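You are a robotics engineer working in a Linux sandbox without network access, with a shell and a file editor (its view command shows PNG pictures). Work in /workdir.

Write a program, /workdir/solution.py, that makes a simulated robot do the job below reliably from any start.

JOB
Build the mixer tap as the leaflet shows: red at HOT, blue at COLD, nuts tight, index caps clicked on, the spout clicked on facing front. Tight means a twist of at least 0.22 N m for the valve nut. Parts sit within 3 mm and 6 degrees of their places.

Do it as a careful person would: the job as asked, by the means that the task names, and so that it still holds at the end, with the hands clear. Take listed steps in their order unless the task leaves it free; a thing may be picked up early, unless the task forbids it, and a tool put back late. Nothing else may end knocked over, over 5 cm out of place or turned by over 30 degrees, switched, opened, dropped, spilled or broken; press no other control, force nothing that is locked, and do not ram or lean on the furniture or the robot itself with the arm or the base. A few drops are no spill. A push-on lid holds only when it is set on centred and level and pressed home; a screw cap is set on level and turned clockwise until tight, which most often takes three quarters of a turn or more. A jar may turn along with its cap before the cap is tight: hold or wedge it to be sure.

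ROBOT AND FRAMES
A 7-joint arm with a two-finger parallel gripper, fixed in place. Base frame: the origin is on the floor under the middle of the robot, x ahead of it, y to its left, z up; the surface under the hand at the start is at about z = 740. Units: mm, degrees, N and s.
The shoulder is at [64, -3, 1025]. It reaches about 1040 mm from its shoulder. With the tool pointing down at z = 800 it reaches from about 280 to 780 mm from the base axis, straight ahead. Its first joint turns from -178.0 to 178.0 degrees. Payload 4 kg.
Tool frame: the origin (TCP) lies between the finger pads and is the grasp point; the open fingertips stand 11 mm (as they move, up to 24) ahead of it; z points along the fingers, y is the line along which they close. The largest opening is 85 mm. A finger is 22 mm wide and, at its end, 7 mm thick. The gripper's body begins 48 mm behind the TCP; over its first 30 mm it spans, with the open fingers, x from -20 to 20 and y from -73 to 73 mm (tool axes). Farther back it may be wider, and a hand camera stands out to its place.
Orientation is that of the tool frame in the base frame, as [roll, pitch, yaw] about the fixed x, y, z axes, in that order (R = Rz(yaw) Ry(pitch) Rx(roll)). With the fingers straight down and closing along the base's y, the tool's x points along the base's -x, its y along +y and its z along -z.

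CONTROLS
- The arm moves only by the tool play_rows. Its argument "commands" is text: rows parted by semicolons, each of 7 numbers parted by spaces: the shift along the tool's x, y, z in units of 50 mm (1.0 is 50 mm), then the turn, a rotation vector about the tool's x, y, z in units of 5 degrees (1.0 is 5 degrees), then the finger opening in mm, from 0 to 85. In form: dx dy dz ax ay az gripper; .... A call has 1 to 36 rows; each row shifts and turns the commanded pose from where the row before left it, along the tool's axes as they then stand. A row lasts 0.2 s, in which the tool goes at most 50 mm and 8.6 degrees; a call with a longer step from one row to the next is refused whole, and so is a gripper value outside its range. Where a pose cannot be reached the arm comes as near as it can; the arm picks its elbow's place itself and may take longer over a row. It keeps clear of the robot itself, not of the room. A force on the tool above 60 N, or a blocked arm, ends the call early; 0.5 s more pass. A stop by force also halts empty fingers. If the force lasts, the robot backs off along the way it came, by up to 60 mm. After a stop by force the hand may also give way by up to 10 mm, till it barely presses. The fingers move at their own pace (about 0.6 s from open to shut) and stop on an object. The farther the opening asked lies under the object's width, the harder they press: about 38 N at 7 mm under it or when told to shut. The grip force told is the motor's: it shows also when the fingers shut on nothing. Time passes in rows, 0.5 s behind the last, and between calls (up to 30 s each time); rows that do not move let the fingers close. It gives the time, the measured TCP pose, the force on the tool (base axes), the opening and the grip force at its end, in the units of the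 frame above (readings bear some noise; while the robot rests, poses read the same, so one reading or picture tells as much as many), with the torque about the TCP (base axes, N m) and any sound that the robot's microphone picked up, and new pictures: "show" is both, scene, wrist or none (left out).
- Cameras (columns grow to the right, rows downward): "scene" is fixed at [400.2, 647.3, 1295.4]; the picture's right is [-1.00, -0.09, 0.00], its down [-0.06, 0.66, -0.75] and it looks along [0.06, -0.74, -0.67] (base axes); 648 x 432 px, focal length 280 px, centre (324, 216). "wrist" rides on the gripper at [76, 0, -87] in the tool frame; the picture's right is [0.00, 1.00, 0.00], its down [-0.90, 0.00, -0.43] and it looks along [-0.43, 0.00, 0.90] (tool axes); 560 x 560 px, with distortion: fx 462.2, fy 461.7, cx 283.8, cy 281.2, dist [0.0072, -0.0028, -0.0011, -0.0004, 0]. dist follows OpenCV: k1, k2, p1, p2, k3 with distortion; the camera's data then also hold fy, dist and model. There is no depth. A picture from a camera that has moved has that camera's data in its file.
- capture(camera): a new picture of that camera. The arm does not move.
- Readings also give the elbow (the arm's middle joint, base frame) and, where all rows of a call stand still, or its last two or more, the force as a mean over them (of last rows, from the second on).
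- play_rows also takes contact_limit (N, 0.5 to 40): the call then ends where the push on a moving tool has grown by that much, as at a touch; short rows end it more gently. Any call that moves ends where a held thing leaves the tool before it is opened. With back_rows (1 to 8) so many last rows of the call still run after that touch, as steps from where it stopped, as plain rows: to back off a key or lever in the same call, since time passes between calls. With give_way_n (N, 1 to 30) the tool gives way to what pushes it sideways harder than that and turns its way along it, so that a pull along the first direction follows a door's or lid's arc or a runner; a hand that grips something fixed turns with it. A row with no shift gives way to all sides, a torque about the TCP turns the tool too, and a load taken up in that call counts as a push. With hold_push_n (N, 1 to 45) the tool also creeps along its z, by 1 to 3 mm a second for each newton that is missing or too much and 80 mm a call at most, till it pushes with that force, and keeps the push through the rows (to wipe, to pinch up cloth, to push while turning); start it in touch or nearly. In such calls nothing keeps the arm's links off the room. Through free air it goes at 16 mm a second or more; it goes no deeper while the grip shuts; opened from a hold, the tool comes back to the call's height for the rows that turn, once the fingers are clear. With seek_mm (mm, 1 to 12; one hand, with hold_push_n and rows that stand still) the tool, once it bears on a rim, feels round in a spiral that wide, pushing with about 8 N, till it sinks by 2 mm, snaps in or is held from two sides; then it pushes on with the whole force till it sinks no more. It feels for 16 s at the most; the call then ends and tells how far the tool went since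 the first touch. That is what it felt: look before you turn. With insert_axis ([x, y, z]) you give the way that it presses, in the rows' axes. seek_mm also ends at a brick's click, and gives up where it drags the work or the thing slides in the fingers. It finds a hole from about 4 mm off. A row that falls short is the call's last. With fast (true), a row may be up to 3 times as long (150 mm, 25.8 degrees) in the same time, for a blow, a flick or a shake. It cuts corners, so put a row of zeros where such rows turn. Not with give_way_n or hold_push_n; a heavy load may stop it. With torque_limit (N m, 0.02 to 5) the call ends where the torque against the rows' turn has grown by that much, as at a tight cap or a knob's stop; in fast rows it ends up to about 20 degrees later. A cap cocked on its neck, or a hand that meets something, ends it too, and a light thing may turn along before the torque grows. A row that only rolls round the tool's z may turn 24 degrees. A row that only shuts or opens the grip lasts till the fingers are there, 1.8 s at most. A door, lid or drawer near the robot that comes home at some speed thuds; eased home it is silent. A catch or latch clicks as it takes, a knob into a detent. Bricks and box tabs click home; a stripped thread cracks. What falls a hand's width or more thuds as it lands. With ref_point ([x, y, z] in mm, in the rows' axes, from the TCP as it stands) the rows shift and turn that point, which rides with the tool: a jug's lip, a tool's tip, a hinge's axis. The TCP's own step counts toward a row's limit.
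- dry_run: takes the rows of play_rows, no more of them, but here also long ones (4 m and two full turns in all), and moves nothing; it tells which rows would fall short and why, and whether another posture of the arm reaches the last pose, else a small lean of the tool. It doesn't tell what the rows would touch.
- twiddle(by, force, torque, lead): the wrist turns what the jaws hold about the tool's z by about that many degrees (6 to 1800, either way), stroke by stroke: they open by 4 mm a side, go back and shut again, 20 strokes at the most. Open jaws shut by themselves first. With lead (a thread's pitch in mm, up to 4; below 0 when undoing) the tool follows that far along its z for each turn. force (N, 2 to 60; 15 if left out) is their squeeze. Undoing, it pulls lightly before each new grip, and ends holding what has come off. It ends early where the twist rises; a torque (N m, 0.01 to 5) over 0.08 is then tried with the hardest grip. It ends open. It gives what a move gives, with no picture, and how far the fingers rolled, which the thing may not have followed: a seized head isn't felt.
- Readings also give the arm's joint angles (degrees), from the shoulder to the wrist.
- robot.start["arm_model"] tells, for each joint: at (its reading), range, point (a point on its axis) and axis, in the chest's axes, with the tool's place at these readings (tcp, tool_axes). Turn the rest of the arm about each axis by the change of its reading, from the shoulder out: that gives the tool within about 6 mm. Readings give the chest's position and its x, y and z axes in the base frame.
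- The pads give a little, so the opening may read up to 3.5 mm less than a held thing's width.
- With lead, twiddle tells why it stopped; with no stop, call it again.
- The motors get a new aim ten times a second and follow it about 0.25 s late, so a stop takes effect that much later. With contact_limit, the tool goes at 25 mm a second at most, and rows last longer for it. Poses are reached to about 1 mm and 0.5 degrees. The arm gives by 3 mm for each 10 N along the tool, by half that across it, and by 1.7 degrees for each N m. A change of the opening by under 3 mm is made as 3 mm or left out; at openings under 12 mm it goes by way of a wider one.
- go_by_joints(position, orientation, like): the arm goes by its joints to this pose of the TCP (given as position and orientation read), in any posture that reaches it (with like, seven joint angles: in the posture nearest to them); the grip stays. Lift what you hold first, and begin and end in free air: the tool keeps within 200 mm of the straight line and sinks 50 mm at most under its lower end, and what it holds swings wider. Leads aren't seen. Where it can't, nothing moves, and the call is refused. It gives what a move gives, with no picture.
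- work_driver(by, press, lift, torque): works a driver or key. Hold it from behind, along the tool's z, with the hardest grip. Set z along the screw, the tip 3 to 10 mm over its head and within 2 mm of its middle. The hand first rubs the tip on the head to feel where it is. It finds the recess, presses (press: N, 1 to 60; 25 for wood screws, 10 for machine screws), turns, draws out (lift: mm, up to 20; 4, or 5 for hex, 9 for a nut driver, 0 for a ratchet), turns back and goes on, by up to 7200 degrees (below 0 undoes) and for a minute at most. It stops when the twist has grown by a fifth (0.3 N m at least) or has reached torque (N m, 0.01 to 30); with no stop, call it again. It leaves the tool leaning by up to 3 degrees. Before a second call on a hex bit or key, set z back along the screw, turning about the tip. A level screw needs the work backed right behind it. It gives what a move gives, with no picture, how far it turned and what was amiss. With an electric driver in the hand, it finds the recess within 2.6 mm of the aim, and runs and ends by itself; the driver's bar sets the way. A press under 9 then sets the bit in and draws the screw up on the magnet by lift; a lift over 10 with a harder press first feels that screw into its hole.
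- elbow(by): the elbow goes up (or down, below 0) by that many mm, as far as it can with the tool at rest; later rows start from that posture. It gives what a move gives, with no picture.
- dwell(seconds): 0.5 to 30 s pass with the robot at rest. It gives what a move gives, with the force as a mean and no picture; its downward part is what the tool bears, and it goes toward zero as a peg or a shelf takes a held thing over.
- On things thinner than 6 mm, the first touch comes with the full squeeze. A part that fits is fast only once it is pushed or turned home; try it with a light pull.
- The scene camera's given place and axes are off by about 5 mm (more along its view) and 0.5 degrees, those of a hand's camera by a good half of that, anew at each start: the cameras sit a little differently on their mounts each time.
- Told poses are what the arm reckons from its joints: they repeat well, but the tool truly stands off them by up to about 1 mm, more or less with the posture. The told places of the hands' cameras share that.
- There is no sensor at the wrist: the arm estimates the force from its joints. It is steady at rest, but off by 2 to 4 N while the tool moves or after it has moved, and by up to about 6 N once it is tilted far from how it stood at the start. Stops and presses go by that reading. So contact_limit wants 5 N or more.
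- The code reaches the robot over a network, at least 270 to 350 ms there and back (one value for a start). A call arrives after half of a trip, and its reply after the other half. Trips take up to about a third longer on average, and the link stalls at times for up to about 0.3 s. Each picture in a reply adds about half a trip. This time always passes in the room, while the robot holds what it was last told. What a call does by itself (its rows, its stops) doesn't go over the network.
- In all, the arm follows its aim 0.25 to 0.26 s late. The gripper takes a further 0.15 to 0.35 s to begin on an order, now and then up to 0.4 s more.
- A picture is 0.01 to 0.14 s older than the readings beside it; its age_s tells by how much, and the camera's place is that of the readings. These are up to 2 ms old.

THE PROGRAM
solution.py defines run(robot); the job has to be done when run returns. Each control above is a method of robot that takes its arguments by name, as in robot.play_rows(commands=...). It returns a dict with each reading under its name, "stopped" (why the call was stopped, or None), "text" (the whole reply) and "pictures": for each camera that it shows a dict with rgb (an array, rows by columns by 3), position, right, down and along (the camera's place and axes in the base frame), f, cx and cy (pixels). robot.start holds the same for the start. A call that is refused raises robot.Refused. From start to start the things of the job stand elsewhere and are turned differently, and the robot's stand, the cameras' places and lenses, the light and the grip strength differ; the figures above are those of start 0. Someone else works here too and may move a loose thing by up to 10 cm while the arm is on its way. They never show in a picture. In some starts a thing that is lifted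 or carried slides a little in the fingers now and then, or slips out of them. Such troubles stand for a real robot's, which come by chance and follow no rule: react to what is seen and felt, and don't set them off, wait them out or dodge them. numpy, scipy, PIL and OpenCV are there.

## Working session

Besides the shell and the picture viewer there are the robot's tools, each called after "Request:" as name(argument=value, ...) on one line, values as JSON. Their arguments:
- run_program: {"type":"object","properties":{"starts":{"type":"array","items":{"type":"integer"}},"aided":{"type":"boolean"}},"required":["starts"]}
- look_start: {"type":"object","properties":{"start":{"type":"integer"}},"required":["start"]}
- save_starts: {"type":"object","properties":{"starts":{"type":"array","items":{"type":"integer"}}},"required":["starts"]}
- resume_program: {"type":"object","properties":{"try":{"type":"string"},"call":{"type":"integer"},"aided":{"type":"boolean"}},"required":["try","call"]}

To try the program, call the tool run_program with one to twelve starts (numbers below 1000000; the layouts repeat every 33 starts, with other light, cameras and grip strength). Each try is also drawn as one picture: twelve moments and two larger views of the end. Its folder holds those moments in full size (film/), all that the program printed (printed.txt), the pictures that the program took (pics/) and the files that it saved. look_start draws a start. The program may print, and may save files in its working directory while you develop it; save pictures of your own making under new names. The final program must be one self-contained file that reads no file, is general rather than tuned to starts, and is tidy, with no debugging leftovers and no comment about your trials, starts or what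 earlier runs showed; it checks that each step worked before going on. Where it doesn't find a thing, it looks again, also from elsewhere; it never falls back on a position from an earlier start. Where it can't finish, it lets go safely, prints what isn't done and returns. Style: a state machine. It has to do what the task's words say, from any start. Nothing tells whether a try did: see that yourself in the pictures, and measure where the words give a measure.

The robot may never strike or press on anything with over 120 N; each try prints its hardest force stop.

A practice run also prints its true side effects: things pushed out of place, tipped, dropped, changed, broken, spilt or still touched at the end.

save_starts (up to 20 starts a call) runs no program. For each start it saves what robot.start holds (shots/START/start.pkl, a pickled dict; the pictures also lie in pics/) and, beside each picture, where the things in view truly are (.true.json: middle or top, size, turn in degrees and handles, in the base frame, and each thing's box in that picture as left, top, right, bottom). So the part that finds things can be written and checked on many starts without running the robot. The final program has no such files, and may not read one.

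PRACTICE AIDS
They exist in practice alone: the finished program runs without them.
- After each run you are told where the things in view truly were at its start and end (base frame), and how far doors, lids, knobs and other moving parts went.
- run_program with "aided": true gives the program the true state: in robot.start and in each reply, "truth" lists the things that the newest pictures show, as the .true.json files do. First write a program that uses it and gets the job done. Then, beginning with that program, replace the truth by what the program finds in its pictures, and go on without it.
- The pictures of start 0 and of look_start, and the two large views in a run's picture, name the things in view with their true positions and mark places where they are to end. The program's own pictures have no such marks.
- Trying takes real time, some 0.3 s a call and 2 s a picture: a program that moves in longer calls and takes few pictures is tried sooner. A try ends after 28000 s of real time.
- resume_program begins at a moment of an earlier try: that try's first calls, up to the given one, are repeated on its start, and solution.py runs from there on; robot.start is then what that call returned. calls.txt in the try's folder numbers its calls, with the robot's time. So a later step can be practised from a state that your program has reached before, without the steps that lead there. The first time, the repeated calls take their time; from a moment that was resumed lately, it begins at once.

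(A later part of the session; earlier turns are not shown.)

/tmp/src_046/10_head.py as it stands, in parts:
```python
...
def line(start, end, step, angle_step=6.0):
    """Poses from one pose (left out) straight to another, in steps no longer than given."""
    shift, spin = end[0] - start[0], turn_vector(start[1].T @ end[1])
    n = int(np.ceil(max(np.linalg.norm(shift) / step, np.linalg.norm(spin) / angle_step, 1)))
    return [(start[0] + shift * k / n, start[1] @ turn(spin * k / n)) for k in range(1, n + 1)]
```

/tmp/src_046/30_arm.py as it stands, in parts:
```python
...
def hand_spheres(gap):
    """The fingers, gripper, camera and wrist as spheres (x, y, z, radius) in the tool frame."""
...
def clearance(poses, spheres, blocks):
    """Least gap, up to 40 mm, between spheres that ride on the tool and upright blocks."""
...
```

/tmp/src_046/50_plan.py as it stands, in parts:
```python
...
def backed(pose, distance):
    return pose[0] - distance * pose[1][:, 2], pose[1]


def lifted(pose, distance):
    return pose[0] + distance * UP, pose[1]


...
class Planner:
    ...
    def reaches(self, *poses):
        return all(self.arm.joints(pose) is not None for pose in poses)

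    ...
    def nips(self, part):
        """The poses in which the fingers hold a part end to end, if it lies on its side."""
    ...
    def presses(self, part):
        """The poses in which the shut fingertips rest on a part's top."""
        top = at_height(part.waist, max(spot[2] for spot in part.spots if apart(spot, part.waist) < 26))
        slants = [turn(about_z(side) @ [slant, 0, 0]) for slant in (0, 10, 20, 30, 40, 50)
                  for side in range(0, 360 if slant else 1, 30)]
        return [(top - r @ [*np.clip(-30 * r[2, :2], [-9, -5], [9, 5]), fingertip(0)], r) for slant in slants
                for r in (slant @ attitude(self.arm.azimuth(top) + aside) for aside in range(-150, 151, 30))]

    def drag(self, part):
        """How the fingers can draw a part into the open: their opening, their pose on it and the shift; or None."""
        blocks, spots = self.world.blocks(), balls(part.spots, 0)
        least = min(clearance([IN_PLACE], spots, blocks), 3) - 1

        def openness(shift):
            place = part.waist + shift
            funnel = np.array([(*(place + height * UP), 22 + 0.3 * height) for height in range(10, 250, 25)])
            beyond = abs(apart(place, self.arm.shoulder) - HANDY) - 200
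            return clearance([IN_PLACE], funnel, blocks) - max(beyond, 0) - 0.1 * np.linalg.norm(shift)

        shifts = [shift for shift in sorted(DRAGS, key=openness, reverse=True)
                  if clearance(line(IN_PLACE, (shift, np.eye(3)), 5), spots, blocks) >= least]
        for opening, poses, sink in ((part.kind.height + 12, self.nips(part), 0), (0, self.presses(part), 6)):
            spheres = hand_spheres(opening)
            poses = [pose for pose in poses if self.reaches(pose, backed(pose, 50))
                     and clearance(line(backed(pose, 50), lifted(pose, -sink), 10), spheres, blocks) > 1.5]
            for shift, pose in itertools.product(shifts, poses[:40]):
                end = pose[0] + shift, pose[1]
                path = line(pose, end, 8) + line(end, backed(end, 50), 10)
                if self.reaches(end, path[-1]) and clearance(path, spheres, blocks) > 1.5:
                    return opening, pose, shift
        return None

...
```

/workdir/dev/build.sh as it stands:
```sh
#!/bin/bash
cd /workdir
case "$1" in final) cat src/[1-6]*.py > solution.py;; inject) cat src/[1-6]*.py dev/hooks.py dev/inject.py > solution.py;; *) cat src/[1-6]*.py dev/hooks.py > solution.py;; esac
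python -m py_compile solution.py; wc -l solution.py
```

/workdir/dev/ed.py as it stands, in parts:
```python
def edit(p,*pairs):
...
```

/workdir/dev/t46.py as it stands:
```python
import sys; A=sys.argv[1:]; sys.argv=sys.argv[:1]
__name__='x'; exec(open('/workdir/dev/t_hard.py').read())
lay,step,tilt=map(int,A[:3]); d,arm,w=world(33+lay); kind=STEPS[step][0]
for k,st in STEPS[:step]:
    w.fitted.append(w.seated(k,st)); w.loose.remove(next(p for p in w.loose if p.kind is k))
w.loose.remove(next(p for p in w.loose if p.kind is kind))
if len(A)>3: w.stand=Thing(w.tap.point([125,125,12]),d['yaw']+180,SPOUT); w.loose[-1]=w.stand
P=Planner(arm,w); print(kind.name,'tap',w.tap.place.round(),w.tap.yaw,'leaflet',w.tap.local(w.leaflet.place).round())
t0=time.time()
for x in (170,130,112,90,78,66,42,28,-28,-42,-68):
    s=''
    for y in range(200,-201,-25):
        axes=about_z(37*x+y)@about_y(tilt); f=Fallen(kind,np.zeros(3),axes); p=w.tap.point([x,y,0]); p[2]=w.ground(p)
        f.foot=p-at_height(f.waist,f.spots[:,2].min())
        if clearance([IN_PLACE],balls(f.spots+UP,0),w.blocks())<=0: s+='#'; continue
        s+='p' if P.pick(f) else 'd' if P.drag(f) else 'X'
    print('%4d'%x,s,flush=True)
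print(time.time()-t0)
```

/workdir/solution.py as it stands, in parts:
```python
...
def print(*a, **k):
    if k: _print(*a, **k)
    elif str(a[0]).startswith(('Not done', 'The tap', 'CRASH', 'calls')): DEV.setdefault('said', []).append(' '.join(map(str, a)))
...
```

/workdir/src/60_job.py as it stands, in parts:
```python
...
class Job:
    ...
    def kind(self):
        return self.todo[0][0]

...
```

```bash
cd /workdir && cat src/46_outline.py
```

```text
# ---------------------------------------------------------------- parts in any posture

SPACING = 3.0           # between the points of an outline
SPOUT_LYING = 91.7      # the tilt of the spout's riser when it lies flat
MIRROR = 0.71           # the sides of a shiny bar that lies mirror the bench, so it seems thinner by this much
# An outline is a table of points: place, tangent, two normals of which one must face the camera by
# the given cosine, that cosine, the sideways offset of a silhouette, and whether it is a spot of colour.


def circle(height, radius, facing, side=0, least=0.0, y=0.0, painted=0):
    """A level circle that shows from above (facing 1) or below (-1) and, with `side`, on its near half."""
    angles = np.linspace(0, 2 * np.pi, int(2 * np.pi * radius / SPACING) + 1, endpoint=False)
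    return [(radius * c, y + radius * s, height, -s, c, 0, 0, 0, facing, side * c, side * s, 0, least, 0, painted)
            for c, s in zip(np.cos(angles), np.sin(angles))]


def rod(start, end, radius):
    """The two silhouette lines of a round bar."""
    start, end = np.array(start, float), np.array(end, float)
    n = int(np.ceil(np.linalg.norm(end - start) / SPACING))
    return [(*(start + (end - start) * (k + 0.5) / n), *unit(end - start), *[0] * 6, -1, offset, 0)
            for k in range(n) for offset in {radius, -radius}]


def chain(path, radius):
    return [point for a, b in zip(path, path[1:]) for point in rod(a, b, radius)]


def barrel(foot, top, radius, y=0.0):
    return (rod((0, y, foot), (0, y, top), radius)
            + circle(foot, radius, -1, 1, y=y) + circle(top, radius, 1, 1, y=y))


def cup(radius, height, hole, mouth, *inside):
    """A round part with a hole in its top and a mouth below; `inside` is a circle that shows through that."""
    return (barrel(0, height, radius) + circle(height, hole, 1, least=0.2) + circle(0, mouth, -1, least=0.2)
            + (circle(*inside, -1, least=0.6) if inside else []))


def spout_outline(radius=TUBE):
    path = [(0, 0, 38), *map(on_arch, np.linspace(0, 180, 32))]
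    return barrel(0, 34, 14.5) + barrel(77, 100, 11.3, 2 * ARCH) + chain(path, radius)


def arms_outline():
    arms = [np.array([[r, 0, ARM_HEIGHT] for r in (13, 20, 23, 26)]) @ about_z(a) for a in (0, 90, 180, 270)]
    return [point for a, b, c, d in arms for point in rod(a, b, 3.7) + rod(c, d, 4.7)]


def outline(kind):
    if kind in (RED_VALVE, BLUE_VALVE):
        return (barrel(0, 20, 11) + rod((0, 0, 22), (0, 0, 62), 4.6) + circle(62, 4.6, 1, 1)
                + circle(6, 11, 0, 1, 0.2) + circle(14, 11, 0, 1, 0.2) + circle(17, 11, 0, 1, 0.4, painted=1))
    if kind.colour:
        return (cup(9.5, 12, 0, 5.9, 9, 5.9) + rod((0, 0, 0), (0, 0, 11), MIRROR * 9.5)
                + circle(13, 7.8, 2, 1, 0.75, painted=1) + circle(14.4, 3, 2, 1, 0.75, painted=1))
    if kind is HANDLE:
        return cup(11.4, 21, 5.3, 6.9) + arms_outline()
    if kind is SPOUT:
        return spout_outline(MIRROR * TUBE)
    return cup(*{NUT: (20.6, 16, 5.5, 17.9, 11.5, 6.5), SHROUD: (24.9, 26, 5.7, 22.5, 22, 5.5),
                 RING: (17.6, 9, 10.8, 10.8), COLLAR: (22, 14, 10.9, 18.3, 10, 11.5)}[kind])


@dataclass
class Fallen:
    """A part in any posture: the middle of its foot and its axes."""
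    kind: Kind
    foot: np.ndarray
    axes: np.ndarray
    score: float = 0.0

    @classmethod
    def like(cls, thing):
        return cls(thing.kind, thing.place, about_z(thing.yaw))

    @property
    def tilt(self):
        return float(np.degrees(np.arccos(np.clip(self.axes[2, 2], -1, 1))))

    def flipped(self):
        return Fallen(self.kind, self.foot + self.kind.height * self.axes[:, 2], self.axes @ about_y(180), self.score)

    def lookalikes(self):
        """Poses that may be taken for this one: upside down, or the spout turned along its arch."""
        if self.kind is not SPOUT:
            return [(self.flipped().foot, self.flipped().axes)] * 3
        centre = np.array([0, ARCH, RISER])
        turned = [self.axes @ about_z(side) @ about_x(angle) for side in (0, 180) for angle in range(-40, 41, 10)]
        return [(self.foot + (self.axes - axes) @ centre, axes) for axes in turned]

    @property
    def spots(self):
        return self.foot + np.array(outline(self.kind))[:, :3] @ self.axes.T

    @property
    def waist(self):
        return self.foot + self.kind.waist * self.axes[:, 2]


def batches(places, axes, size=400):
    return [(places[k:k + size], axes[k:k + size]) for k in range(0, len(places), size)]


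class Matcher:
    """Scores poses of an outline by how well it lies along the edges in some views."""

    def __init__(self, points, views, colour="", ground=lambda points: BENCH):
        self.points, self.views, self.ground = np.array(points, np.float32), views, ground
        self.fields = [np.dstack([*edge_field(view.light, view.clear, 0.025),
                                  tinted(view.light, colour) * view.clear, view.clear]) for view in views]
        self.blur, self.blurred = None, []

    def score(self, places, axes, blur):
        """Edges found, less a toll on those looked for, as a share of the outline; edges are blurred in mm."""
        table, total = self.points, 0
        if blur != self.blur:
            self.blur, self.blurred = blur, []
            for view, field in zip(self.views, self.fields):
                sigma = blur * view.lens[0, 0] / (view.position[2] - BENCH)
                gain = np.float32([np.hypot(1, sigma)] * 2 + [1, 1])
                self.blurred.append(cv2.GaussianBlur(field, (0, 0), sigma) * gain)
        for view, field in zip(self.views, self.blurred):
            eye = np.einsum("mi,mij->mj", view.position - places, axes).astype(np.float32)
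            to_picture = (view.lens @ view.axes @ axes).astype(np.float32).transpose(0, 2, 1)
            rays = table[:, :3] - eye[:, None]
            if table[:, 13].any():
                rays += table[:, 13:14] * unit(np.cross(table[:, 3:6], rays))
            local, ahead = rays @ to_picture, table[:, 3:6] @ to_picture
            pixels = local[..., :2] / np.maximum(local[..., 2:], 1)
            u, v = np.moveaxis(ahead[..., :2] - pixels * ahead[..., 2:], -1, 0) / np.float32(view.lens[0, 0])
            cosine, sine, tint, clear = np.moveaxis(view.sample(field, pixels), -1, 0)
            length = np.hypot(u, v) + 1e-6
            along = ((v * v - u * u) * cosine - 2 * u * v * sine) / length
            found = np.where(table[:, 14], 2.5 * tint - 0.5 * clear, along)
            facing = np.maximum(unit(eye) @ table[:, 6:9].T, unit(eye) @ table[:, 9:12].T) > table[:, 12]
            total = total + np.mean(facing * (found - 0.25 * length * clear), axis=1)
        return total / len(self.views)

    def best(self, places, axes, count):
        """The poses that score best on blurred edges."""
        scores = [self.score(*batch, 2) for batch in batches(places, axes)]
        return [(places[k], axes[k]) for k in np.argsort(-np.concatenate(scores))[:count]]

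    def spots(self, places, axes):
        """Some points of the outline in each of these poses."""
        return places[..., None, :] + self.points[::3, :3] @ np.swapaxes(axes, -1, -2)

    def sunk(self, places, axes):
        """How far the outline reaches into the ground."""
        spots = self.spots(places, axes)
        girth = np.abs(self.points[::3, 13]) * (np.abs(axes[..., 2:, 2]) < 0.3)     # of its bars, where they lie
        return (self.ground(spots) + girth - spots[..., 2]).max(-1)

    def polish(self, poses, spread):
        """Improves each pose by random steps that shrink; `spread` is three shifts and three turns."""
        random, middle = np.random.default_rng(0), self.points[:, :3].mean(0)
        places, axes = map(np.array, zip(*poses))
        for blur, scale in zip(np.repeat([2, 1, 0.3], 6), np.geomspace(1.2, 0.08, 18)):
            shape = len(places), 32, 6
            steps = random.normal(size=shape) * spread * scale * (random.random(shape) < 0.6)
            steps[:, 0] = 0
            turns = Rotation.from_rotvec(steps[..., 3:].reshape(-1, 3), degrees=True).as_matrix()
            turned = turns.reshape(-1, 32, 3, 3) @ axes[:, None]
            moved = (places + axes @ middle)[:, None] + steps[..., :3] - turned @ middle
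            scores = self.score(moved.reshape(-1, 3), turned.reshape(-1, 3, 3), blur).reshape(-1, 32)
            scores -= 0.02 * np.maximum(self.sunk(moved, turned) - 1.5, 0)
            best = np.arange(len(places)), scores.argmax(1)
            places, axes = moved[best], turned[best]
        return list(zip(scores[best], zip(places, axes)))


def find_pose(kind, views, near, ground, guesses=()):
    """The pose of a part that covers about this place and rests in any way on the ground."""
    matcher, random = Matcher(outline(kind), views, kind.colour, ground), np.random.default_rng(0)
    spots, fits, spout = matcher.points[:, :3], [], kind is SPOUT
    swing = 1.2 if spout else 2.7       # the turn that moves the outline by a millimetre
    toll = 0.045 if spout else 0.025

    def seeds(tilt, scatter, n):
        angles = np.column_stack([random.uniform(0, 360, n), random.normal(tilt, scatter, n),
                                  random.normal(180 * (np.arange(n) % 2), scatter if spout else 360)])
        axes = Rotation.from_euler("ZYZ", angles, degrees=True).as_matrix()
        anchors = random.choice(spots, n) * (1 if spout else random.random((n, 1)) ** [1, 1, 0])
        places = near + random.normal(0, 5, (n, 3)) - np.einsum("mij,mj->mi", axes, anchors)
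        places[:, 2] += np.concatenate([matcher.sunk(*batch) for batch in batches(places, axes)])
        return matcher.best(places, axes, 12 if n > 10000 else 6)

    def even(pose):
        return np.ptp(ground(matcher.spots(*pose))) == 0

    def plain(poses, scatter=0):
        """Fits in a resting posture, which is less likely on uneven ground."""
        spread = [3, 3, 0.1 + 0.4 * spout, scatter, scatter, 3 * swing]
        return [(score - toll * (not even(pose)), pose) for score, pose in matcher.polish(poses, spread)]

    def askew(poses, spread):
        """Free fits, which have to be clearly better."""
        return [(score - toll, pose) for score, pose in matcher.polish(poses, np.repeat([spread, swing * spread], 3))]

    def best():
        return max(fits, key=lambda fit: fit[0])

    for tilt, scatter, n in [(SPOUT_LYING, 0, 20000)] if spout else [(0, 0, 1500), (180, 0, 1500), (92, 2, 15000)]:
        fits += plain(seeds(tilt, scatter, n), scatter)
    free = seeds(90, 15, 20000) if spout else seeds(90, 50, 12000)
    fits += askew([*free, *(pose for _, pose in fits[::3]), *guesses], 3)
    fits += askew(Fallen(kind, *best()[1]).lookalikes(), 1.5)
    place, axes = best()[1]
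    if spout and abs(axes[2, 0]) > 0.99 and even((place, axes)):     # there it can only lie flat
        flat = about_z(bearing(axes[:, 2])) @ about_y(SPOUT_LYING) @ about_z(180 * (axes[2, 0] > 0))
        fits = plain([(place + matcher.sunk(place, flat) * UP, flat)] * 3)
    return Fallen(kind, *best()[1], best()[0])


def fit_upright(points, views, things, shift, height, yaw, tilt=0.0):
    """The best of these upright poses of an outline, improved within about these spreads."""
    matcher = Matcher(points, views)
    poses = matcher.best(*map(np.array, zip(*((thing.place, about_z(thing.yaw)) for thing in things))), 4)
    score, (place, axes) = max(matcher.polish(poses, [shift, shift, height, tilt, tilt, yaw]), key=lambda fit: fit[0])
    return Thing(place, bearing(axes[:, 0]), things[0].kind, score)


def stand_outline():
    """The spout and the board that it stands on, from the spout's foot."""
    corners = [(-25, -25, 0), (25, -25, 0), (25, 145, 0), (-25, 145, 0), (-25, -25, 0)]
    return spout_outline() + circle(1, 3.7, 1, y=40) + circle(1, 3.7, 1, y=80) + chain(corners, 0)


def spout_on_stand(views, guess):
    """The spout on its stand near a guess, or None. Its y axis points to the outlet."""
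    spout = fit_upright(stand_outline(), views, [guess], 1.5, 0, 0.5)
    return spout if spout.score > 0.06 else None


def spout_on_tap(views, place):
    """The spout on the tap, or None. Till it has clicked, it sags a little towards its outlet."""
    spout = fit_upright(spout_outline(), views, [Thing(place, yaw) for yaw in range(0, 360, 3)], 1, 1.5, 2, 1)
    return spout if spout.score > 0.015 else None


def find_stand(views, tap):
    """The spout on its stand behind the tap, or None. It looks much the same either way round."""
    places = tap.point([(x, y, STAND_HEIGHT) for x in range(80, 260, 4) for y in range(-300, 301, 4)])
    either_way = [[Thing(place, tap.yaw + side, SPOUT) for place in places] for side in (0, 180)]
    fits = [spout_on_stand(views, fit_upright(stand_outline()[::3], views, things, 2, 0, 1)) for things in either_way]
    return max(filter(None, fits), key=lambda spout: spout.score, default=None)


def fit_leaflet(views, rough):
    """The leaflet's place, refined on its edges."""
    corners = [(LEAFLET_SLOPE * z, side * LEAFLET_WIDTH / 2, z) for side, z in ((-1, 120), (-1, 0), (1, 0), (1, 120))]
    things = [Thing(rough.point([x, y, 0]), rough.yaw + yaw)
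              for x in range(-12, 13, 2) for y in range(-15, 16, 3) for yaw in np.arange(-3, 3.1, 0.5)]
    nearest = sorted(views, key=lambda view: apart(view.middle(), rough.place))[:9]
    return fit_upright(chain(corners, 0), nearest, things, 1.5, 0, 0.4)


def find_changes(views, earlier, grid):
    """The places, on a grid of points, where the views show edges that earlier ones do not; best first."""
    def contrast(light):
        return np.linalg.norm(np.dstack([cv2.Sobel(light, cv2.CV_32F, *order, scale=1 / 8)
                                         for order in ((1, 0), (0, 1))]), axis=-1)

    total, count = 0, 0.5
    for view, before in zip(views, earlier):
        corners = view.middle() + [(x, y, 0) for x in (-200, 200) for y in (-200, 200)]
        warp = cv2.getPerspectiveTransform(*(np.float32(v.project(corners)) for v in (before, view)))
        known, clear = (cv2.warpPerspective(image, warp, view.size) for image in (contrast(before.light), before.clear))
        new = np.clip((contrast(view.light) - 1.3 * cv2.dilate(known, np.ones((3, 3), np.uint8))) / 0.05 - 0.4, 0, 1)
        clear = np.float32(clear * view.clear)
        total = total + view.sample(cv2.GaussianBlur(new * clear, (0, 0), 10), view.project(grid))
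        count = count + view.sample(cv2.GaussianBlur(clear, (0, 0), 10), view.project(grid))
    change = total / count
    peaks = (change > 0.09) & (change == cv2.dilate(change, np.ones((15, 15), np.uint8)))
    return grid[peaks][np.argsort(-change[peaks])]
```

```bash
cd /workdir && export OMP_NUM_THREADS=1 OPENBLAS_NUM_THREADS=1 && cp -r src /tmp/src_050 && (python dev/t46.py 11 4 0 > /tmp/before_a.txt 2>&1 & python dev/t46.py 11 2 90 > /tmp/before_b.txt 2>&1; wait) && python - <<'E'
exec(open('/workdir/dev/ed.py').read())
edit('src/50_plan.py',
('''        for opening, poses, sink in ((part.kind.height + 12, self.nips(part), 0), (0, self.presses(part), 6)):
            spheres = hand_spheres(opening)
            poses = [pose for pose in poses if self.reaches(pose, backed(pose, 50))
                     and clearance(line(backed(pose, 50), lifted(pose, -sink), 10), spheres, blocks) > 1.5]
''','''        ways = (part.kind.height + 12, self.nips(part), 0), (0, self.presses(part), 6)
        for (opening, poses, sink), room in itertools.product(ways, (7, 1.5)):
            spheres = hand_spheres(opening)
            poses = [pose for pose in poses if self.reaches(pose, backed(pose, 50))
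                     and clearance(line(backed(pose, 50), lifted(pose, -sink), 10), spheres, blocks) > room]
'''),
('''clearance(path, spheres, blocks) > 1.5:
                    return opening''','''clearance(path, spheres, blocks) > room:
                    return opening'''))
E
(python dev/t46.py 11 4 0 > /tmp/after_a.txt 2>&1 & python dev/t46.py 11 2 90 > /tmp/after_b.txt 2>&1; wait); paste /tmp/before_a.txt /tmp/after_a.txt /tmp/before_b.txt /tmp/after_b.txt | cut -c1-160
```

```text
valve shroud tap [600.  70. 740.] 0.0 leaflet [184. 241.   0.]	valve shroud tap [600.  70. 740.] 0.0 leaflet [184. 241.   0.]	valve nut tap [600.  70. 740.] 0.0
 170 ###############pp	 170 ###############pp	 170 pppdddppdX##Xdppp	 170 pppdddppdX##Xdppp
 130 ppppppp###Xd###pp	 130 ppppppp###Xd###pp	 130 ppppppp##pdd###pp	 130 ppppppp##pdd###pp
 112 ppppppp###dp###pp	 112 ppppppp###dp###pp	 112 ppppppp###ddd##pp	 112 ppppppp###ddd##pp
  90 ppppppp########pp	  90 ppppppp########pp	  90 pppppppp#######pp	  90 pppppppp#######pp
  78 pp#############pp	  78 pp#############pp	  78 pppppppppppddpppp	  78 pppppppppppddpppp
  66 pp#############pp	  66 pp#############pp	  66 pp###p######p##pp	  66 pp###p######p##pp
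  42 pp#p##pp#dd##p#pp	  42 pp#p##pp#dd##p#pp	  42 pp#ppppd#ddppp#p#	  42 pp#ppppd#ddppp#p#
  28 pp#############pp	  28 pp#############pp	  28 pp#p##d########p#	  28 pp#p##d########p#
 -28 pp#############pp	 -28 pp#############pp	 -28 pp#p#####pp##p#pp	 -28 pp#p#####pp##p#pp
 -42 pp#p##pp#pp##p#pp	 -42 pp#p##pp#pp##p#pp	 -42 pp#pp#dd#ppp#d#pp	 -42 pp#pp#dd#ppp#d#pp
 -68 pp###############	 -68 pp###############	 -68 ppp#####p#####ppp	 -68 ppp#####p#####ppp
130.53529167175293	136.66848587989807	67.14060354232788	73.09027791023254
```

```bash
cd /workdir && dev/build.sh final && awk 'length>120{print FILENAME": "FNR}' solution.py; python - <<'E'
import ast,re,collections
src=open('/workdir/solution.py').read(); t=ast.parse(src)
defs=set()
for n in ast.walk(t):
    if isinstance(n,(ast.FunctionDef,ast.ClassDef)): defs.add(n.name)
for n in t.body:
    if isinstance(n,ast.Assign):
        for x in ast.walk(n):
            if isinstance(x,ast.Name) and isinstance(x.ctx,ast.Store): defs.add(x.id)
    if isinstance(n,(ast.Import,ast.ImportFrom)):
        for a in n.names: defs.add(a.asname or a.name)
use=collections.Counter()
for n in ast.walk(t):
    if isinstance(n,ast.Name) and isinstance(n.ctx,ast.Load): use[n.id]+=1
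    if isinstance(n,ast.Attribute) and isinstance(n.ctx,ast.Load): use[n.attr]+=1
print('unused',[d for d in defs if not use[d]])
print('attrs',{n.attr for n in ast.walk(t) if isinstance(n,ast.Attribute) and isinstance(n.ctx,ast.Store) and not use[n.attr]})
for f in ast.walk(t):
    if isinstance(f,ast.FunctionDef):
        st={x.id for x in ast.walk(f) if isinstance(x,ast.Name) and isinstance(x.ctx,ast.Store)}|{a.arg for a in f.args.args}
        ld={x.id for x in ast.walk(f) if isinstance(x,ast.Name) and isinstance(x.ctx,ast.Load)}
        if st-ld-{'_','self','cls'}: print(f.name,st-ld-{'_','self','cls'})
E
grep -nE "open\(|pickle|truth|TODO|debug|trial|earlier run|print\(" solution.py; md5sum solution.py
```

```text
2094 solution.py
unused ['__init__', '_']
attrs set()
1556:            print(f"Not done: {kind.name} ({station})")
1559:        print(f"{self.kind.name} ({self.station}): {problem}" if self.todo else problem)
1694:        print("The tap was not found.")
2083:            print(problem)
02d7033b59fd02ee5c75812f0be3ff0b  solution.py
```

Request:
run_program(starts=[415,416,417,418,419,420,421,422,423,424])

```text
start 415: the program ran to its end; ended at 1415 s after 529 calls; force stops 0; side effects: none; picture: runs/051_start415/film.png
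truly, at the start (base frame, mm): red valve middle [653.0, 303.0, 771.0], turned -117.0 degrees; valve shroud middle [652.0, 137.0, 753.0], turned -176.0 degrees; cross handle middle [424.0, 339.0, 750.0], turned 12.0 degrees; blue valve middle [669.0, -249.0, 771.0], turned -35.0 degrees; valve shroud middle [843.0, -95.0, 753.0], turned -79.0 degrees; cross handle middle [380.0, -213.0, 750.0], turned 144.0 degrees; bearing ring middle [444.0, 61.0, 744.0], turned 114.0 degrees; spout collar middle [828.0, 8.0, 747.0], turned 148.0 degrees; valve nut middle [670.0, 205.0, 748.0], turned -105.0 degrees; red index cap middle [512.0, 330.0, 747.0], turned -18.0 degrees; valve nut middle [652.0, -129.0, 748.0], turned -68.0 degrees; blue index cap middle [517.0, -173.0, 747.0], turned 102.0 degrees; swan neck spout middle [675.0, 4.0, 838.0], turned -180.0 degrees
truly, at the end (base frame, mm): valve shroud middle [550.0, 160.0, 813.0], turned 72.0 degrees; cross handle middle [550.0, 160.0, 836.0], turned 0.0 degrees; valve shroud middle [551.0, -20.0, 813.0], turned -56.0 degrees; cross handle middle [550.0, -20.0, 836.0], turned 90.0 degrees; spout collar middle [549.0, 70.0, 815.0], turned -172.0 degrees; red index cap middle [551.0, 160.0, 855.0], turned -39.0 degrees; blue index cap middle [550.0, -20.0, 855.0], turned 120.0 degrees; swan neck spout middle [491.0, 70.0, 908.0], turned -90.0 degrees
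valve nut (cold): the fingers closed to 0 mm, not on it

start 416: the program ran to its end; ended at 1349 s after 522 calls; force stops 0; side effects: none; picture: runs/051_start416/film.png
truly, at the start (base frame, mm): red valve middle [467.0, 111.0, 771.0], turned -139.0 degrees; valve shroud middle [702.0, 397.0, 753.0], turned 34.0 degrees; cross handle middle [433.0, 506.0, 750.0], turned 119.0 degrees; blue valve middle [804.0, -27.0, 771.0], turned -127.0 degrees; valve shroud middle [426.0, -97.0, 753.0], turned 58.0 degrees; cross handle middle [650.0, -163.0, 750.0], turned 60.0 degrees; bearing ring middle [463.0, 309.0, 744.0], turned -146.0 degrees; spout collar middle [489.0, -3.0, 747.0], turned 128.0 degrees; valve nut middle [620.0, 441.0, 748.0], turned -156.0 degrees; red index cap middle [603.0, 378.0, 747.0], turned -58.0 degrees; valve nut middle [646.0, -73.0, 748.0], turned -114.0 degrees; blue index cap middle [667.0, -9.0, 747.0], turned -85.0 degrees; swan neck spout middle [725.0, 104.0, 838.0], turned -180.0 degrees
truly, at the end (base frame, mm): valve shroud middle [599.0, 260.0, 813.0], turned 41.0 degrees; cross handle middle [600.0, 260.0, 836.0], turned 90.0 degrees; valve shroud middle [600.0, 81.0, 813.0], turned 100.0 degrees; cross handle middle [600.0, 80.0, 836.0], turned 90.0 degrees; spout collar middle [600.0, 171.0, 815.0], turned 178.0 degrees; red index cap middle [599.0, 260.0, 855.0], turned -98.0 degrees; blue index cap middle [600.0, 80.0, 855.0], turned 9.0 degrees; swan neck spout middle [541.0, 170.0, 908.0], turned -90.0 degrees
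red index cap (hot): the fingers closed to 0 mm, not on it

start 417: the program ran to its end; ended at 2217 s after 805 calls; force stops 0; side effects: none; picture: runs/051_start417/film.png
truly, at the start (base frame, mm): red valve middle [728.0, 300.0, 771.0], turned 165.0 degrees; valve shroud middle [705.0, 226.0, 753.0], turned 118.0 degrees; cross handle middle [449.0, 105.0, 750.0], turned -62.0 degrees; blue valve middle [424.0, -133.0, 771.0], turned 35.0 degrees; valve shroud middle [813.0, 5.0, 753.0], turned 154.0 degrees; cross handle middle [548.0, -304.0, 750.0], turned 3.0 degrees; bearing ring middle [632.0, 309.0, 744.0], turned -170.0 degrees; spout collar middle [698.0, -295.0, 747.0], turned 44.0 degrees; valve nut middle [490.0, 240.0, 748.0], turned -98.0 degrees; red index cap middle [515.0, 345.0, 747.0], turned -96.0 degrees; valve nut middle [605.0, -128.0, 748.0], turned -106.0 degrees; blue index cap middle [546.0, -206.0, 747.0], turned -97.0 degrees; swan neck spout middle [725.0, 4.0, 838.0], turned -180.0 degrees
truly, at the end (base frame, mm): valve shroud middle [599.0, 160.0, 813.0], turned -58.0 degrees; cross handle middle [600.0, 160.0, 836.0], turned 0.0 degrees; valve shroud middle [599.0, -20.0, 813.0], turned -143.0 degrees; cross handle middle [600.0, -20.0, 836.0], turned 0.0 degrees; spout collar middle [600.0, 70.0, 815.0], turned 122.0 degrees; red index cap middle [600.0, 160.0, 855.0], turned -116.0 degrees; blue index cap middle [600.0, -20.0, 855.0], turned -74.0 degrees; swan neck spout middle [541.0, 70.0, 908.0], turned -90.0 degrees
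valve shroud (hot): it slipped out of the fingers
valve shroud (hot): it cannot be fitted from where it lies, at a tilt of 180 degrees
valve shroud (hot): it cannot be fitted from where it lies, at a tilt of 97 degrees
valve shroud (hot): it cannot be fitted from where it lies, at a tilt of 180 degrees
valve shroud (hot): it slipped out of the fingers
valve shroud (hot): it cannot be fitted from where it lies, at a tilt of 180 degrees
valve shroud (hot): it slipped out of the fingers
valve shroud (hot): it cannot be fitted from where it lies, at a tilt of 180 degrees
valve shroud (hot): it cannot be fitted from where it lies, at a tilt of 93 degrees

start 418: the program ran to its end; ended at 4080 s after 1483 calls; force stops 0; side effects: none; picture: runs/051_start418/film.png
truly, at the start (base frame, mm): red valve middle [434.0, 25.0, 771.0], turned -114.0 degrees; valve shroud middle [701.0, 226.0, 753.0], turned 115.0 degrees; cross handle middle [719.0, 89.0, 750.0], turned -161.0 degrees; blue valve middle [555.0, -335.0, 771.0], turned -133.0 degrees; valve shroud middle [705.0, -257.0, 753.0], turned 129.0 degrees; cross handle middle [474.0, -123.0, 750.0], turned -148.0 degrees; bearing ring middle [688.0, 321.0, 744.0], turned 175.0 degrees; spout collar middle [817.0, -142.0, 747.0], turned -118.0 degrees; valve nut middle [579.0, 225.0, 748.0], turned -98.0 degrees; red index cap middle [522.0, 248.0, 747.0], turned -97.0 degrees; valve nut middle [601.0, -173.0, 748.0], turned -94.0 degrees; blue index cap middle [448.0, -247.0, 747.0], turned -106.0 degrees; swan neck spout middle [725.0, -46.0, 838.0], turned 180.0 degrees
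truly, at the end (base frame, mm): valve shroud middle [601.0, 110.0, 813.0], turned 126.0 degrees; cross handle middle [600.0, -70.0, 836.0], turned -180.0 degrees; valve shroud middle [600.0, -70.0, 813.0], turned 124.0 degrees; cross handle middle [600.0, 110.0, 836.0], turned -90.0 degrees; spout collar middle [600.0, 20.0, 815.0], turned -177.0 degrees; red index cap middle [600.0, 110.0, 855.0], turned -113.0 degrees; blue index cap middle [600.0, -70.0, 855.0], turned -81.0 degrees; swan neck spout middle [541.0, 20.0, 908.0], turned -90.0 degrees
red valve (hot): it slipped out of the fingers
red valve (hot): it cannot be fitted from where it lies, at a tilt of 91 degrees
cross handle (hot): it slipped out of the fingers
spout (middle): it is not on the tap
spout (middle): it is nowhere to be seen
spout (middle): it is nowhere to be seen
spout (middle): it is nowhere to be seen
spout (middle): it is nowhere to be seen
spout (middle): it is nowhere to be seen
spout (middle): it is nowhere to be seen
spout (middle): it is nowhere to be seen
spout (middle): it is nowhere to be seen
spout (middle): it is nowhere to be seen
spout (middle): it is nowhere to be seen
spout (middle): it is nowhere to be seen
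spout (middle): it is nowhere to be seen
spout (middle): it is nowhere to be seen
spout (middle): it cannot be fitted from where it lies, at a tilt of 39 degrees
spout (middle): it cannot be fitted from where it lies, at a tilt of 92 degrees

start 419: the program ran to its end; ended at 1220 s after 462 calls; force stops 0; side effects: none; picture: runs/051_start419/film.png
truly, at the start (base frame, mm): red valve middle [479.0, 12.0, 771.0], turned -65.0 degrees; valve shroud middle [470.0, 286.0, 753.0], turned -17.0 degrees; cross handle middle [697.0, 224.0, 750.0], turned -20.0 degrees; blue valve middle [712.0, -234.0, 771.0], turned 74.0 degrees; valve shroud middle [831.0, -30.0, 753.0], turned -86.0 degrees; cross handle middle [842.0, -159.0, 750.0], turned -68.0 degrees; bearing ring middle [489.0, 152.0, 744.0], turned 155.0 degrees; spout collar middle [618.0, -242.0, 747.0], turned 56.0 degrees; valve nut middle [644.0, 306.0, 748.0], turned -64.0 degrees; valve nut middle [489.0, -130.0, 748.0], turned -38.0 degrees; blue index cap middle [439.0, -62.0, 747.0], turned -127.0 degrees; swan neck spout middle [725.0, 4.0, 838.0], turned -180.0 degrees
truly, at the end (base frame, mm): valve shroud middle [600.0, 160.0, 813.0], turned -22.0 degrees; cross handle middle [601.0, 160.0, 836.0], turned 0.0 degrees; valve shroud middle [600.0, -20.0, 813.0], turned -99.0 degrees; cross handle middle [601.0, -20.0, 836.0], turned -90.0 degrees; spout collar middle [600.0, 70.0, 815.0], turned 132.0 degrees; red index cap middle [600.0, 160.0, 855.0], turned -136.0 degrees; blue index cap middle [601.0, -20.0, 855.0], turned -120.0 degrees; swan neck spout middle [541.0, 70.0, 908.0], turned -90.0 degrees

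start 420: the program ran to its end; ended at 1216 s after 464 calls; force stops 0; side effects: none; picture: runs/051_start420/film.png
truly, at the start (base frame, mm): red valve middle [573.0, 348.0, 771.0], turned -73.0 degrees; valve shroud middle [442.0, 249.0, 753.0], turned -122.0 degrees; cross handle middle [676.0, 164.0, 750.0], turned -2.0 degrees; blue valve middle [741.0, 23.0, 771.0], turned 87.0 degrees; valve shroud middle [767.0, -308.0, 753.0], turned -129.0 degrees; cross handle middle [543.0, -422.0, 750.0], turned 56.0 degrees; bearing ring middle [677.0, 84.0, 744.0], turned -19.0 degrees; spout collar middle [647.0, -336.0, 747.0], turned -109.0 degrees; valve nut middle [599.0, 173.0, 748.0], turned -84.0 degrees; red index cap middle [423.0, 160.0, 747.0], turned -95.0 degrees; valve nut middle [511.0, -210.0, 748.0], turned 76.0 degrees; blue index cap middle [587.0, -316.0, 747.0], turned 73.0 degrees; swan neck spout middle [725.0, -96.0, 838.0], turned 180.0 degrees
truly, at the end (base frame, mm): valve shroud middle [599.0, 60.0, 813.0], turned -123.0 degrees; cross handle middle [601.0, 61.0, 836.0], turned 0.0 degrees; valve shroud middle [600.0, -119.0, 813.0], turned -143.0 degrees; cross handle middle [600.0, -120.0, 836.0], turned 90.0 degrees; spout collar middle [601.0, -30.0, 815.0], turned -131.0 degrees; red index cap middle [600.0, 60.0, 855.0], turned -112.0 degrees; blue index cap middle [600.0, -120.0, 855.0], turned 93.0 degrees; swan neck spout middle [541.0, -30.0, 908.0], turned -90.0 degrees

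start 421: the program ran to its end; ended at 1713 s after 644 calls; force stops 0; side effects: none; picture: runs/051_start421/film.png
truly, at the start (base frame, mm): red valve middle [669.0, 306.0, 771.0], turned -88.0 degrees; valve shroud middle [508.0, 326.0, 753.0], turned 118.0 degrees; cross handle middle [613.0, 372.0, 750.0], turned 73.0 degrees; blue valve middle [494.0, -197.0, 771.0], turned 0.0 degrees; valve shroud middle [796.0, -286.0, 753.0], turned 76.0 degrees; cross handle middle [589.0, -325.0, 750.0], turned 119.0 degrees; bearing ring middle [753.0, 84.0, 744.0], turned -113.0 degrees; spout collar middle [910.0, -93.0, 747.0], turned -61.0 degrees; valve nut middle [689.0, 222.0, 748.0], turned -103.0 degrees; red index cap middle [496.0, 197.0, 747.0], turned -125.0 degrees; valve nut middle [714.0, -206.0, 748.0], turned 9.0 degrees; blue index cap middle [524.0, -111.0, 747.0], turned 97.0 degrees; swan neck spout middle [775.0, -46.0, 838.0], turned 180.0 degrees
truly, at the end (base frame, mm): valve shroud middle [651.0, 110.0, 813.0], turned 112.0 degrees; cross handle middle [650.0, 110.0, 836.0], turned 90.0 degrees; valve shroud middle [650.0, -70.0, 813.0], turned 117.0 degrees; cross handle middle [650.0, -71.0, 836.0], turned 90.0 degrees; spout collar middle [650.0, 20.0, 815.0], turned -13.0 degrees; red index cap middle [650.0, 109.0, 855.0], turned -144.0 degrees; blue index cap middle [650.0, -70.0, 855.0], turned 104.0 degrees; swan neck spout middle [591.0, 20.0, 908.0], turned -90.0 degrees
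cross handle (hot): it slipped out of the fingers
cross handle (cold): the fingers closed to 0 mm, not on it
bearing ring (middle): it slipped out of the fingers

start 422: the program ran to its end; ended at 1456 s after 543 calls; force stops 0; side effects: none; picture: runs/051_start422/film.png
truly, at the start (base frame, mm): red valve middle [701.0, 115.0, 771.0], turned -176.0 degrees; valve shroud middle [354.0, 83.0, 753.0], turned 170.0 degrees; cross handle middle [648.0, 298.0, 750.0], turned -173.0 degrees; blue valve middle [493.0, -349.0, 771.0], turned -102.0 degrees; valve shroud middle [487.0, -92.0, 753.0], turned -131.0 degrees; cross handle middle [571.0, -450.0, 750.0], turned -55.0 degrees; bearing ring middle [766.0, 7.0, 744.0], turned -97.0 degrees; spout collar middle [809.0, -286.0, 747.0], turned -50.0 degrees; valve nut middle [499.0, 145.0, 748.0], turned 172.0 degrees; red index cap middle [503.0, 70.0, 747.0], turned 177.0 degrees; valve nut middle [679.0, -289.0, 748.0], turned -81.0 degrees; blue index cap middle [595.0, -323.0, 747.0], turned 81.0 degrees; swan neck spout middle [725.0, -146.0, 838.0], turned -180.0 degrees
truly, at the end (base frame, mm): valve shroud middle [600.0, 11.0, 813.0], turned -179.0 degrees; cross handle middle [600.0, 10.0, 836.0], turned -180.0 degrees; valve shroud middle [600.0, -169.0, 813.0], turned -143.0 degrees; cross handle middle [601.0, -170.0, 836.0], turned -90.0 degrees; spout collar middle [600.0, -81.0, 815.0], turned -97.0 degrees; red index cap middle [600.0, 10.0, 855.0], turned 169.0 degrees; blue index cap middle [600.0, -170.0, 855.0], turned 95.0 degrees; swan neck spout middle [541.0, -77.0, 908.0], turned -93.0 degrees
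spout (middle): it slipped out of the fingers
spout (middle): it cannot be fitted from where it lies, at a tilt of 91 degrees
spout (middle): it cannot be fitted from where it lies, at a tilt of 92 degrees

start 423: the program ran to its end; ended at 1394 s after 504 calls; force stops 0; side effects: none; picture: runs/051_start423/film.png
truly, at the start (base frame, mm): red valve middle [627.0, 337.0, 771.0], turned 14.0 degrees; valve shroud middle [391.0, 115.0, 753.0], turned -54.0 degrees; cross handle middle [485.0, 95.0, 750.0], turned -154.0 degrees; blue valve middle [470.0, -298.0, 771.0], turned -65.0 degrees; valve shroud middle [843.0, 26.0, 753.0], turned -51.0 degrees; cross handle middle [907.0, -246.0, 750.0], turned -52.0 degrees; bearing ring middle [696.0, 84.0, 744.0], turned 85.0 degrees; spout collar middle [491.0, -166.0, 747.0], turned -137.0 degrees; valve nut middle [516.0, 202.0, 748.0], turned -113.0 degrees; red index cap middle [608.0, 234.0, 747.0], turned 145.0 degrees; valve nut middle [632.0, -207.0, 748.0], turned -99.0 degrees; blue index cap middle [666.0, -282.0, 747.0], turned -72.0 degrees; swan neck spout middle [725.0, -46.0, 838.0], turned 180.0 degrees
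truly, at the end (base frame, mm): valve shroud middle [601.0, 109.0, 813.0], turned -43.0 degrees; cross handle middle [601.0, 110.0, 836.0], turned -90.0 degrees; valve shroud middle [601.0, -70.0, 813.0], turned -55.0 degrees; cross handle middle [601.0, -70.0, 836.0], turned 0.0 degrees; spout collar middle [601.0, 20.0, 815.0], turned -165.0 degrees; red index cap middle [600.0, 110.0, 855.0], turned 133.0 degrees; blue index cap middle [601.0, -70.0, 855.0], turned -55.0 degrees; swan neck spout middle [541.0, 20.0, 908.0], turned -90.0 degrees
cross handle (cold): it cannot be fitted from where it lies, at a tilt of 0 degrees

start 424: the program ran to its end; ended at 1524 s after 583 calls; force stops 0; side effects: none; picture: runs/051_start424/film.png
truly, at the start (base frame, mm): red valve middle [483.0, -50.0, 771.0], turned -168.0 degrees; valve shroud middle [471.0, 85.0, 753.0], turned 58.0 degrees; cross handle middle [699.0, 464.0, 750.0], turned 116.0 degrees; blue valve middle [736.0, -172.0, 771.0], turned 171.0 degrees; valve shroud middle [829.0, -82.0, 753.0], turned -21.0 degrees; cross handle middle [851.0, -189.0, 750.0], turned 127.0 degrees; bearing ring middle [718.0, 177.0, 744.0], turned 164.0 degrees; spout collar middle [566.0, -259.0, 747.0], turned -148.0 degrees; valve nut middle [627.0, 308.0, 748.0], turned -99.0 degrees; red index cap middle [458.0, 307.0, 747.0], turned -78.0 degrees; valve nut middle [667.0, -140.0, 748.0], turned -173.0 degrees; blue index cap middle [530.0, -127.0, 747.0], turned -86.0 degrees; swan neck spout middle [725.0, 4.0, 838.0], turned 180.0 degrees
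truly, at the end (base frame, mm): valve shroud middle [600.0, 161.0, 813.0], turned 53.0 degrees; cross handle middle [600.0, 160.0, 836.0], turned -89.0 degrees; valve shroud middle [599.0, -20.0, 813.0], turned -11.0 degrees; cross handle middle [601.0, -20.0, 836.0], turned 92.0 degrees; spout collar middle [600.0, 71.0, 815.0], turned -95.0 degrees; red index cap middle [600.0, 160.0, 855.0], turned -99.0 degrees; blue index cap middle [600.0, -20.0, 855.0], turned -27.0 degrees; swan neck spout middle [541.0, 70.0, 908.0], turned -90.0 degrees
valve shroud (hot): the hand was stopped on its way
spout collar (middle): it slipped out of the fingers
```

```bash
cd /workdir && head -c 1500 runs/051_start418/calls.txt; echo; wc -l runs/051_start418/calls.txt; ls runs/051_start418/pics | wc -l; ls runs/051_start418/film; grep -n -i "snap\|thud\|click" runs/051_start418/calls.txt | cut -c1-250 | head -20
```

```text
1 1.1 s play_rows
2 9.7 s go_by_joints
3 10.1 s capture
4 11.7 s play_rows
5 13.1 s go_by_joints
6 13.4 s capture
7 16.6 s go_by_joints
8 16.9 s capture
9 19.3 s go_by_joints
10 19.6 s capture
11 22.5 s go_by_joints
12 22.8 s capture
13 25.5 s go_by_joints
14 25.9 s capture
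15 29.4 s go_by_joints
16 29.8 s capture
17 31.9 s go_by_joints
18 32.3 s capture
19 34.3 s go_by_joints
20 34.6 s capture
21 36.9 s go_by_joints
22 37.2 s capture
23 42.1 s go_by_joints
24 42.4 s capture
25 44.8 s go_by_joints
26 45.1 s capture
27 47.0 s go_by_joints
28 47.4 s capture
29 52.8 s go_by_joints
30 53.2 s capture
31 55.8 s go_by_joints
32 56.1 s capture
33 58.6 s go_by_joints
34 59.0 s capture
35 62.5 s go_by_joints
36 62.9 s capture
37 65.6 s go_by_joints
38 66.0 s capture
39 69.6 s go_by_joints
40 72.9 s go_by_joints
41 73.3 s capture
42 75.9 s go_by_joints
43 76.3 s capture
44 78.8 s play_rows
45 82.7 s go_by_joints
46 83.1 s capture
47 85.7 s go_by_joints
48 86.1 s capture
49 91.4 s go_by_joints
50 91.7 s capture
51 97.7 s go_by_joints
52 98.0 s capture
53 100.1 s go_by_joints
54 100.4 s capture
55 110.4 s go_by_joints
56 110.8 s capture
57 112.8 s go_by_joints
58 113.1 s capture
59 115.8 s play_rows
60 121.0 s go_by_joints
61 121.3 s capture
62 141.0 s play_rows
63 144.1 s go_by_joints
64 144.4 s capture
65 147.2 s play_rows
66 150.0 s play_rows
67 151.7 s play_rows
68 152.8 s play_rows
69 155.4 s play_rows
70 156.9 s play_rows
71 158.6 s play_rows
72 161.0 s play_rows
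73 163.2 s play_row
1480 runs/051_start418/calls.txt
932
00_0s.png
01_79s.png
02_159s.png
03_361s.png
04_724s.png
05_991s.png
06_1359s.png
07_1691s.png
08_2315s.png
09_3170s.png
10_3516s.png
11_4080s.png
```

View /workdir/runs/051_start418/film.png

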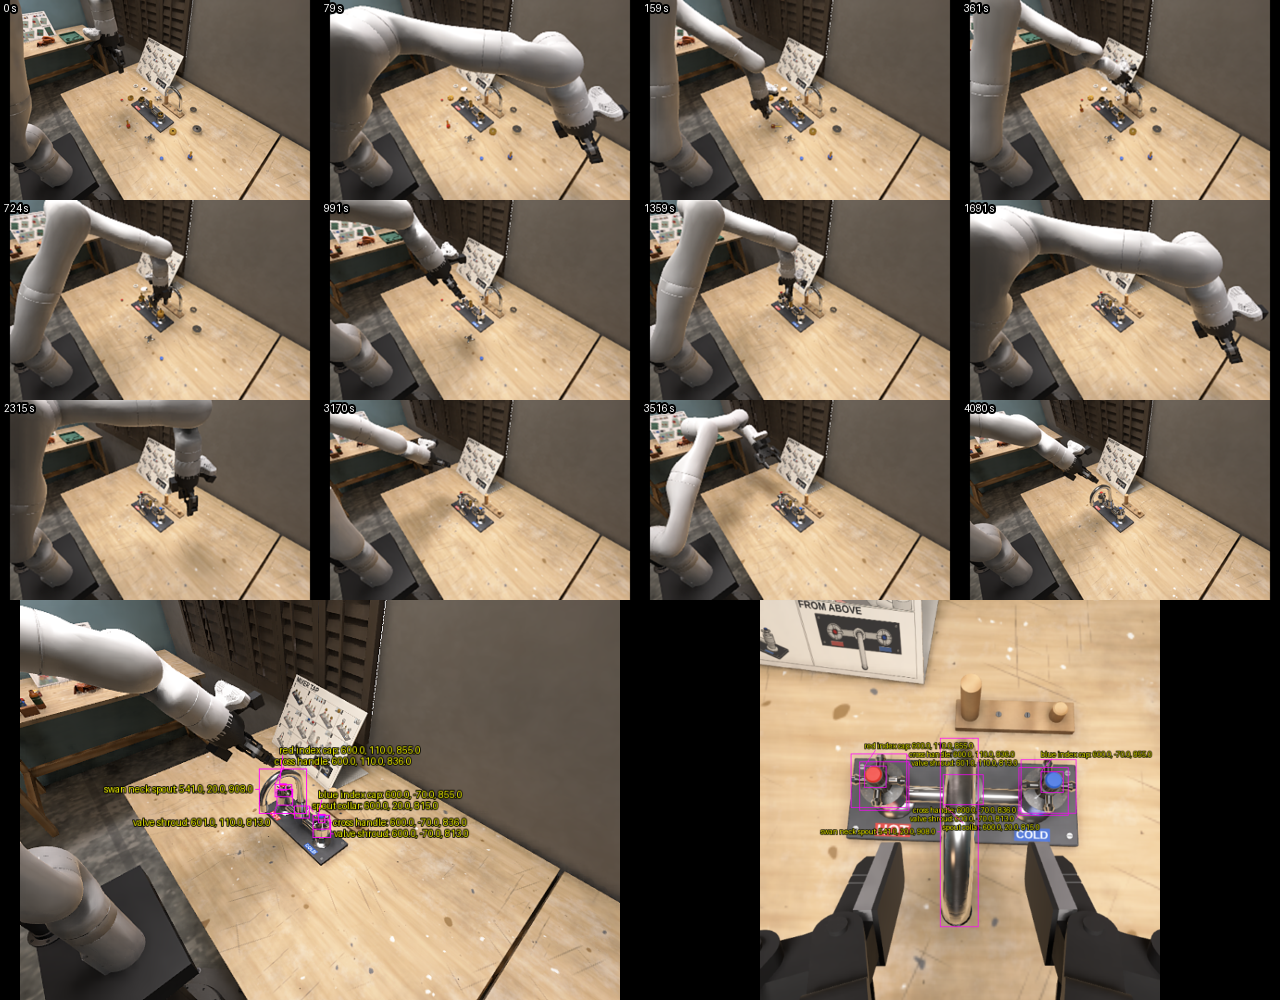

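```bash
cd /workdir && awk '$2>1450 && $2<1640' runs/051_start418/calls.txt | awk '{printf "%s:%s:%s  ", $1,$2,substr($4,1,4)}'; echo; ls runs/051_start418/pics/*.png | sed 's/.*\///; s/_wrist.png//' | sort -n | tr '\n' ' ' | cut -c1-1200
```

```text
548:1451.0:play  549:1453.3:play  550:1457.3:go_b  551:1457.6:capt  552:1460.0:play  553:1464.9:go_b  554:1465.3:capt  555:1467.9:play  556:1470.8:play  557:1472.4:play  558:1473.5:play  559:1475.9:play  560:1483.4:play  561:1488.9:play  562:1492.5:play  563:1497.8:play  564:1501.9:play  565:1506.1:play  566:1523.6:play  567:1525.5:play  568:1540.5:play  569:1541.7:play  570:1543.0:play  571:1544.6:play  572:1547.5:play  573:1549.5:play  574:1552.5:play  575:1558.1:go_b  576:1563.7:go_b  577:1564.0:capt  578:1571.7:go_b  579:1578.9:go_b  580:1579.3:capt  581:1581.0:play  582:1582.7:play  583:1583.9:play  584:1588.0:go_b  585:1592.0:go_b  586:1592.4:capt  587:1593.9:play  588:1597.4:go_b  589:1597.8:capt  590:1600.8:go_b  591:1601.1:capt  592:1604.0:go_b  593:1604.4:capt  594:1607.1:go_b  595:1607.4:capt  596:1611.1:go_b  597:1611.5:capt  598:1613.5:go_b  599:1613.8:capt  600:1616.6:go_b  601:1617.0:capt  602:1619.2:go_b  603:1619.6:capt  604:1625.2:go_b  605:1625.6:capt  606:1627.9:go_b  607:1628.2:capt  608:1630.2:go_b  609:1630.5:capt  610:1636.0:go_b  611:1636.3:capt  612:1638.9:go_b  613:1639.2:capt  
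000 000_scene.png 004 007 010 012 015 017 020 022 024 027 030 032 034 038 040 043 045 048 052 054 058 061 064 067 069 072 074 078 082 095 098 100 102 105 107 109 111 114 116 118 121 123 125 127 130 133 135 139 141 145 147 173 175 180 182 186 206 228 297 368 391 412 423 425 428 430 432 434 436 438 440 442 444 446 448 450 452 454 458 460 464 467 473 475 480 499 502 522 526 546 565 587 608 611 638 641 647 650 652 655 657 659 661 663 665 667 669 671 673 675 677 679 681 684 686 691 694 696 698 700 702 704 706 708 710 712 714 716 718 720 722 724 727 729 733 735 737 739 742 744 746 748 752 755 757 759 761 763 765 767 769 771 773 775 777 779 782 784 786 789 791 795 798 800 802 804 806 808 810 812 814 816 818 821 823 825 827 829 832 834 838 841 843 845 847 849 851 853 855 857 859 861 863 866 868 870 872 875 877 881 883 885 887 889 891 893 895 899 902 904 906 908 910 912 914 917 919 921 923 925 927 929 931 933 936 938 942 945 947 949 951 953 955 957 959 961 963 965 968 970 972 974 976 979 981 985 988 990 992 994 996 998 1000 1002 1004 1006 1008 1010 1012 1014 1016 1018 1022 1024 1028 1030 1032 1034 1036 1038 1040 1042 1045 1047 1050 1052 1056 1059 1061 1063 1066 1068 1070 1072 1074 1076 1078
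```

```bash
cd /workdir && cat runs/051_start418/pics/638_wrist.json | head -c 600; echo; python - <<'E'
import glob,re,cv2,numpy as np
d='runs/051_start418/'
caps=[l.split() for l in open(d+'calls.txt') if 'capture' in l]
pics=sorted([p for p in glob.glob(d+'pics/*_wrist.png')],key=lambda p:int(re.findall(r'(\d+)_wrist',p)[0]))[1:]
print(len(caps),len(pics))
m={int(c[0]):p for c,p in zip(caps,pics)}
ims=[cv2.imread(m[k]) for k in (551,554,577,580,586,599)]
print([m[k] for k in (551,554,577,580,586,599)])
cv2.imwrite('view/a418.png',np.vstack([np.hstack(ims[:3]),np.hstack(ims[3:])]))
E
```

```text
{"position": [432.2, 145.1, 1187.1], "right": [-0.767, -0.6416, -0.0032], "down": [-0.5539, 0.6645, -0.5017], "along": [0.324, -0.3831, -0.865], "f": 462.2, "cx": 283.8, "cy": 281.2, "fy": 461.7, "dist": [0.0072, -0.0028, -0.0011, -0.0004, 0], "model": "radial", "age_s": 0.031}
464 464
['runs/051_start418/pics/608_wrist.png', 'runs/051_start418/pics/611_wrist.png', 'runs/051_start418/pics/638_wrist.png', 'runs/051_start418/pics/641_wrist.png', 'runs/051_start418/pics/647_wrist.png', 'runs/051_start418/pics/661_wrist.png']
```

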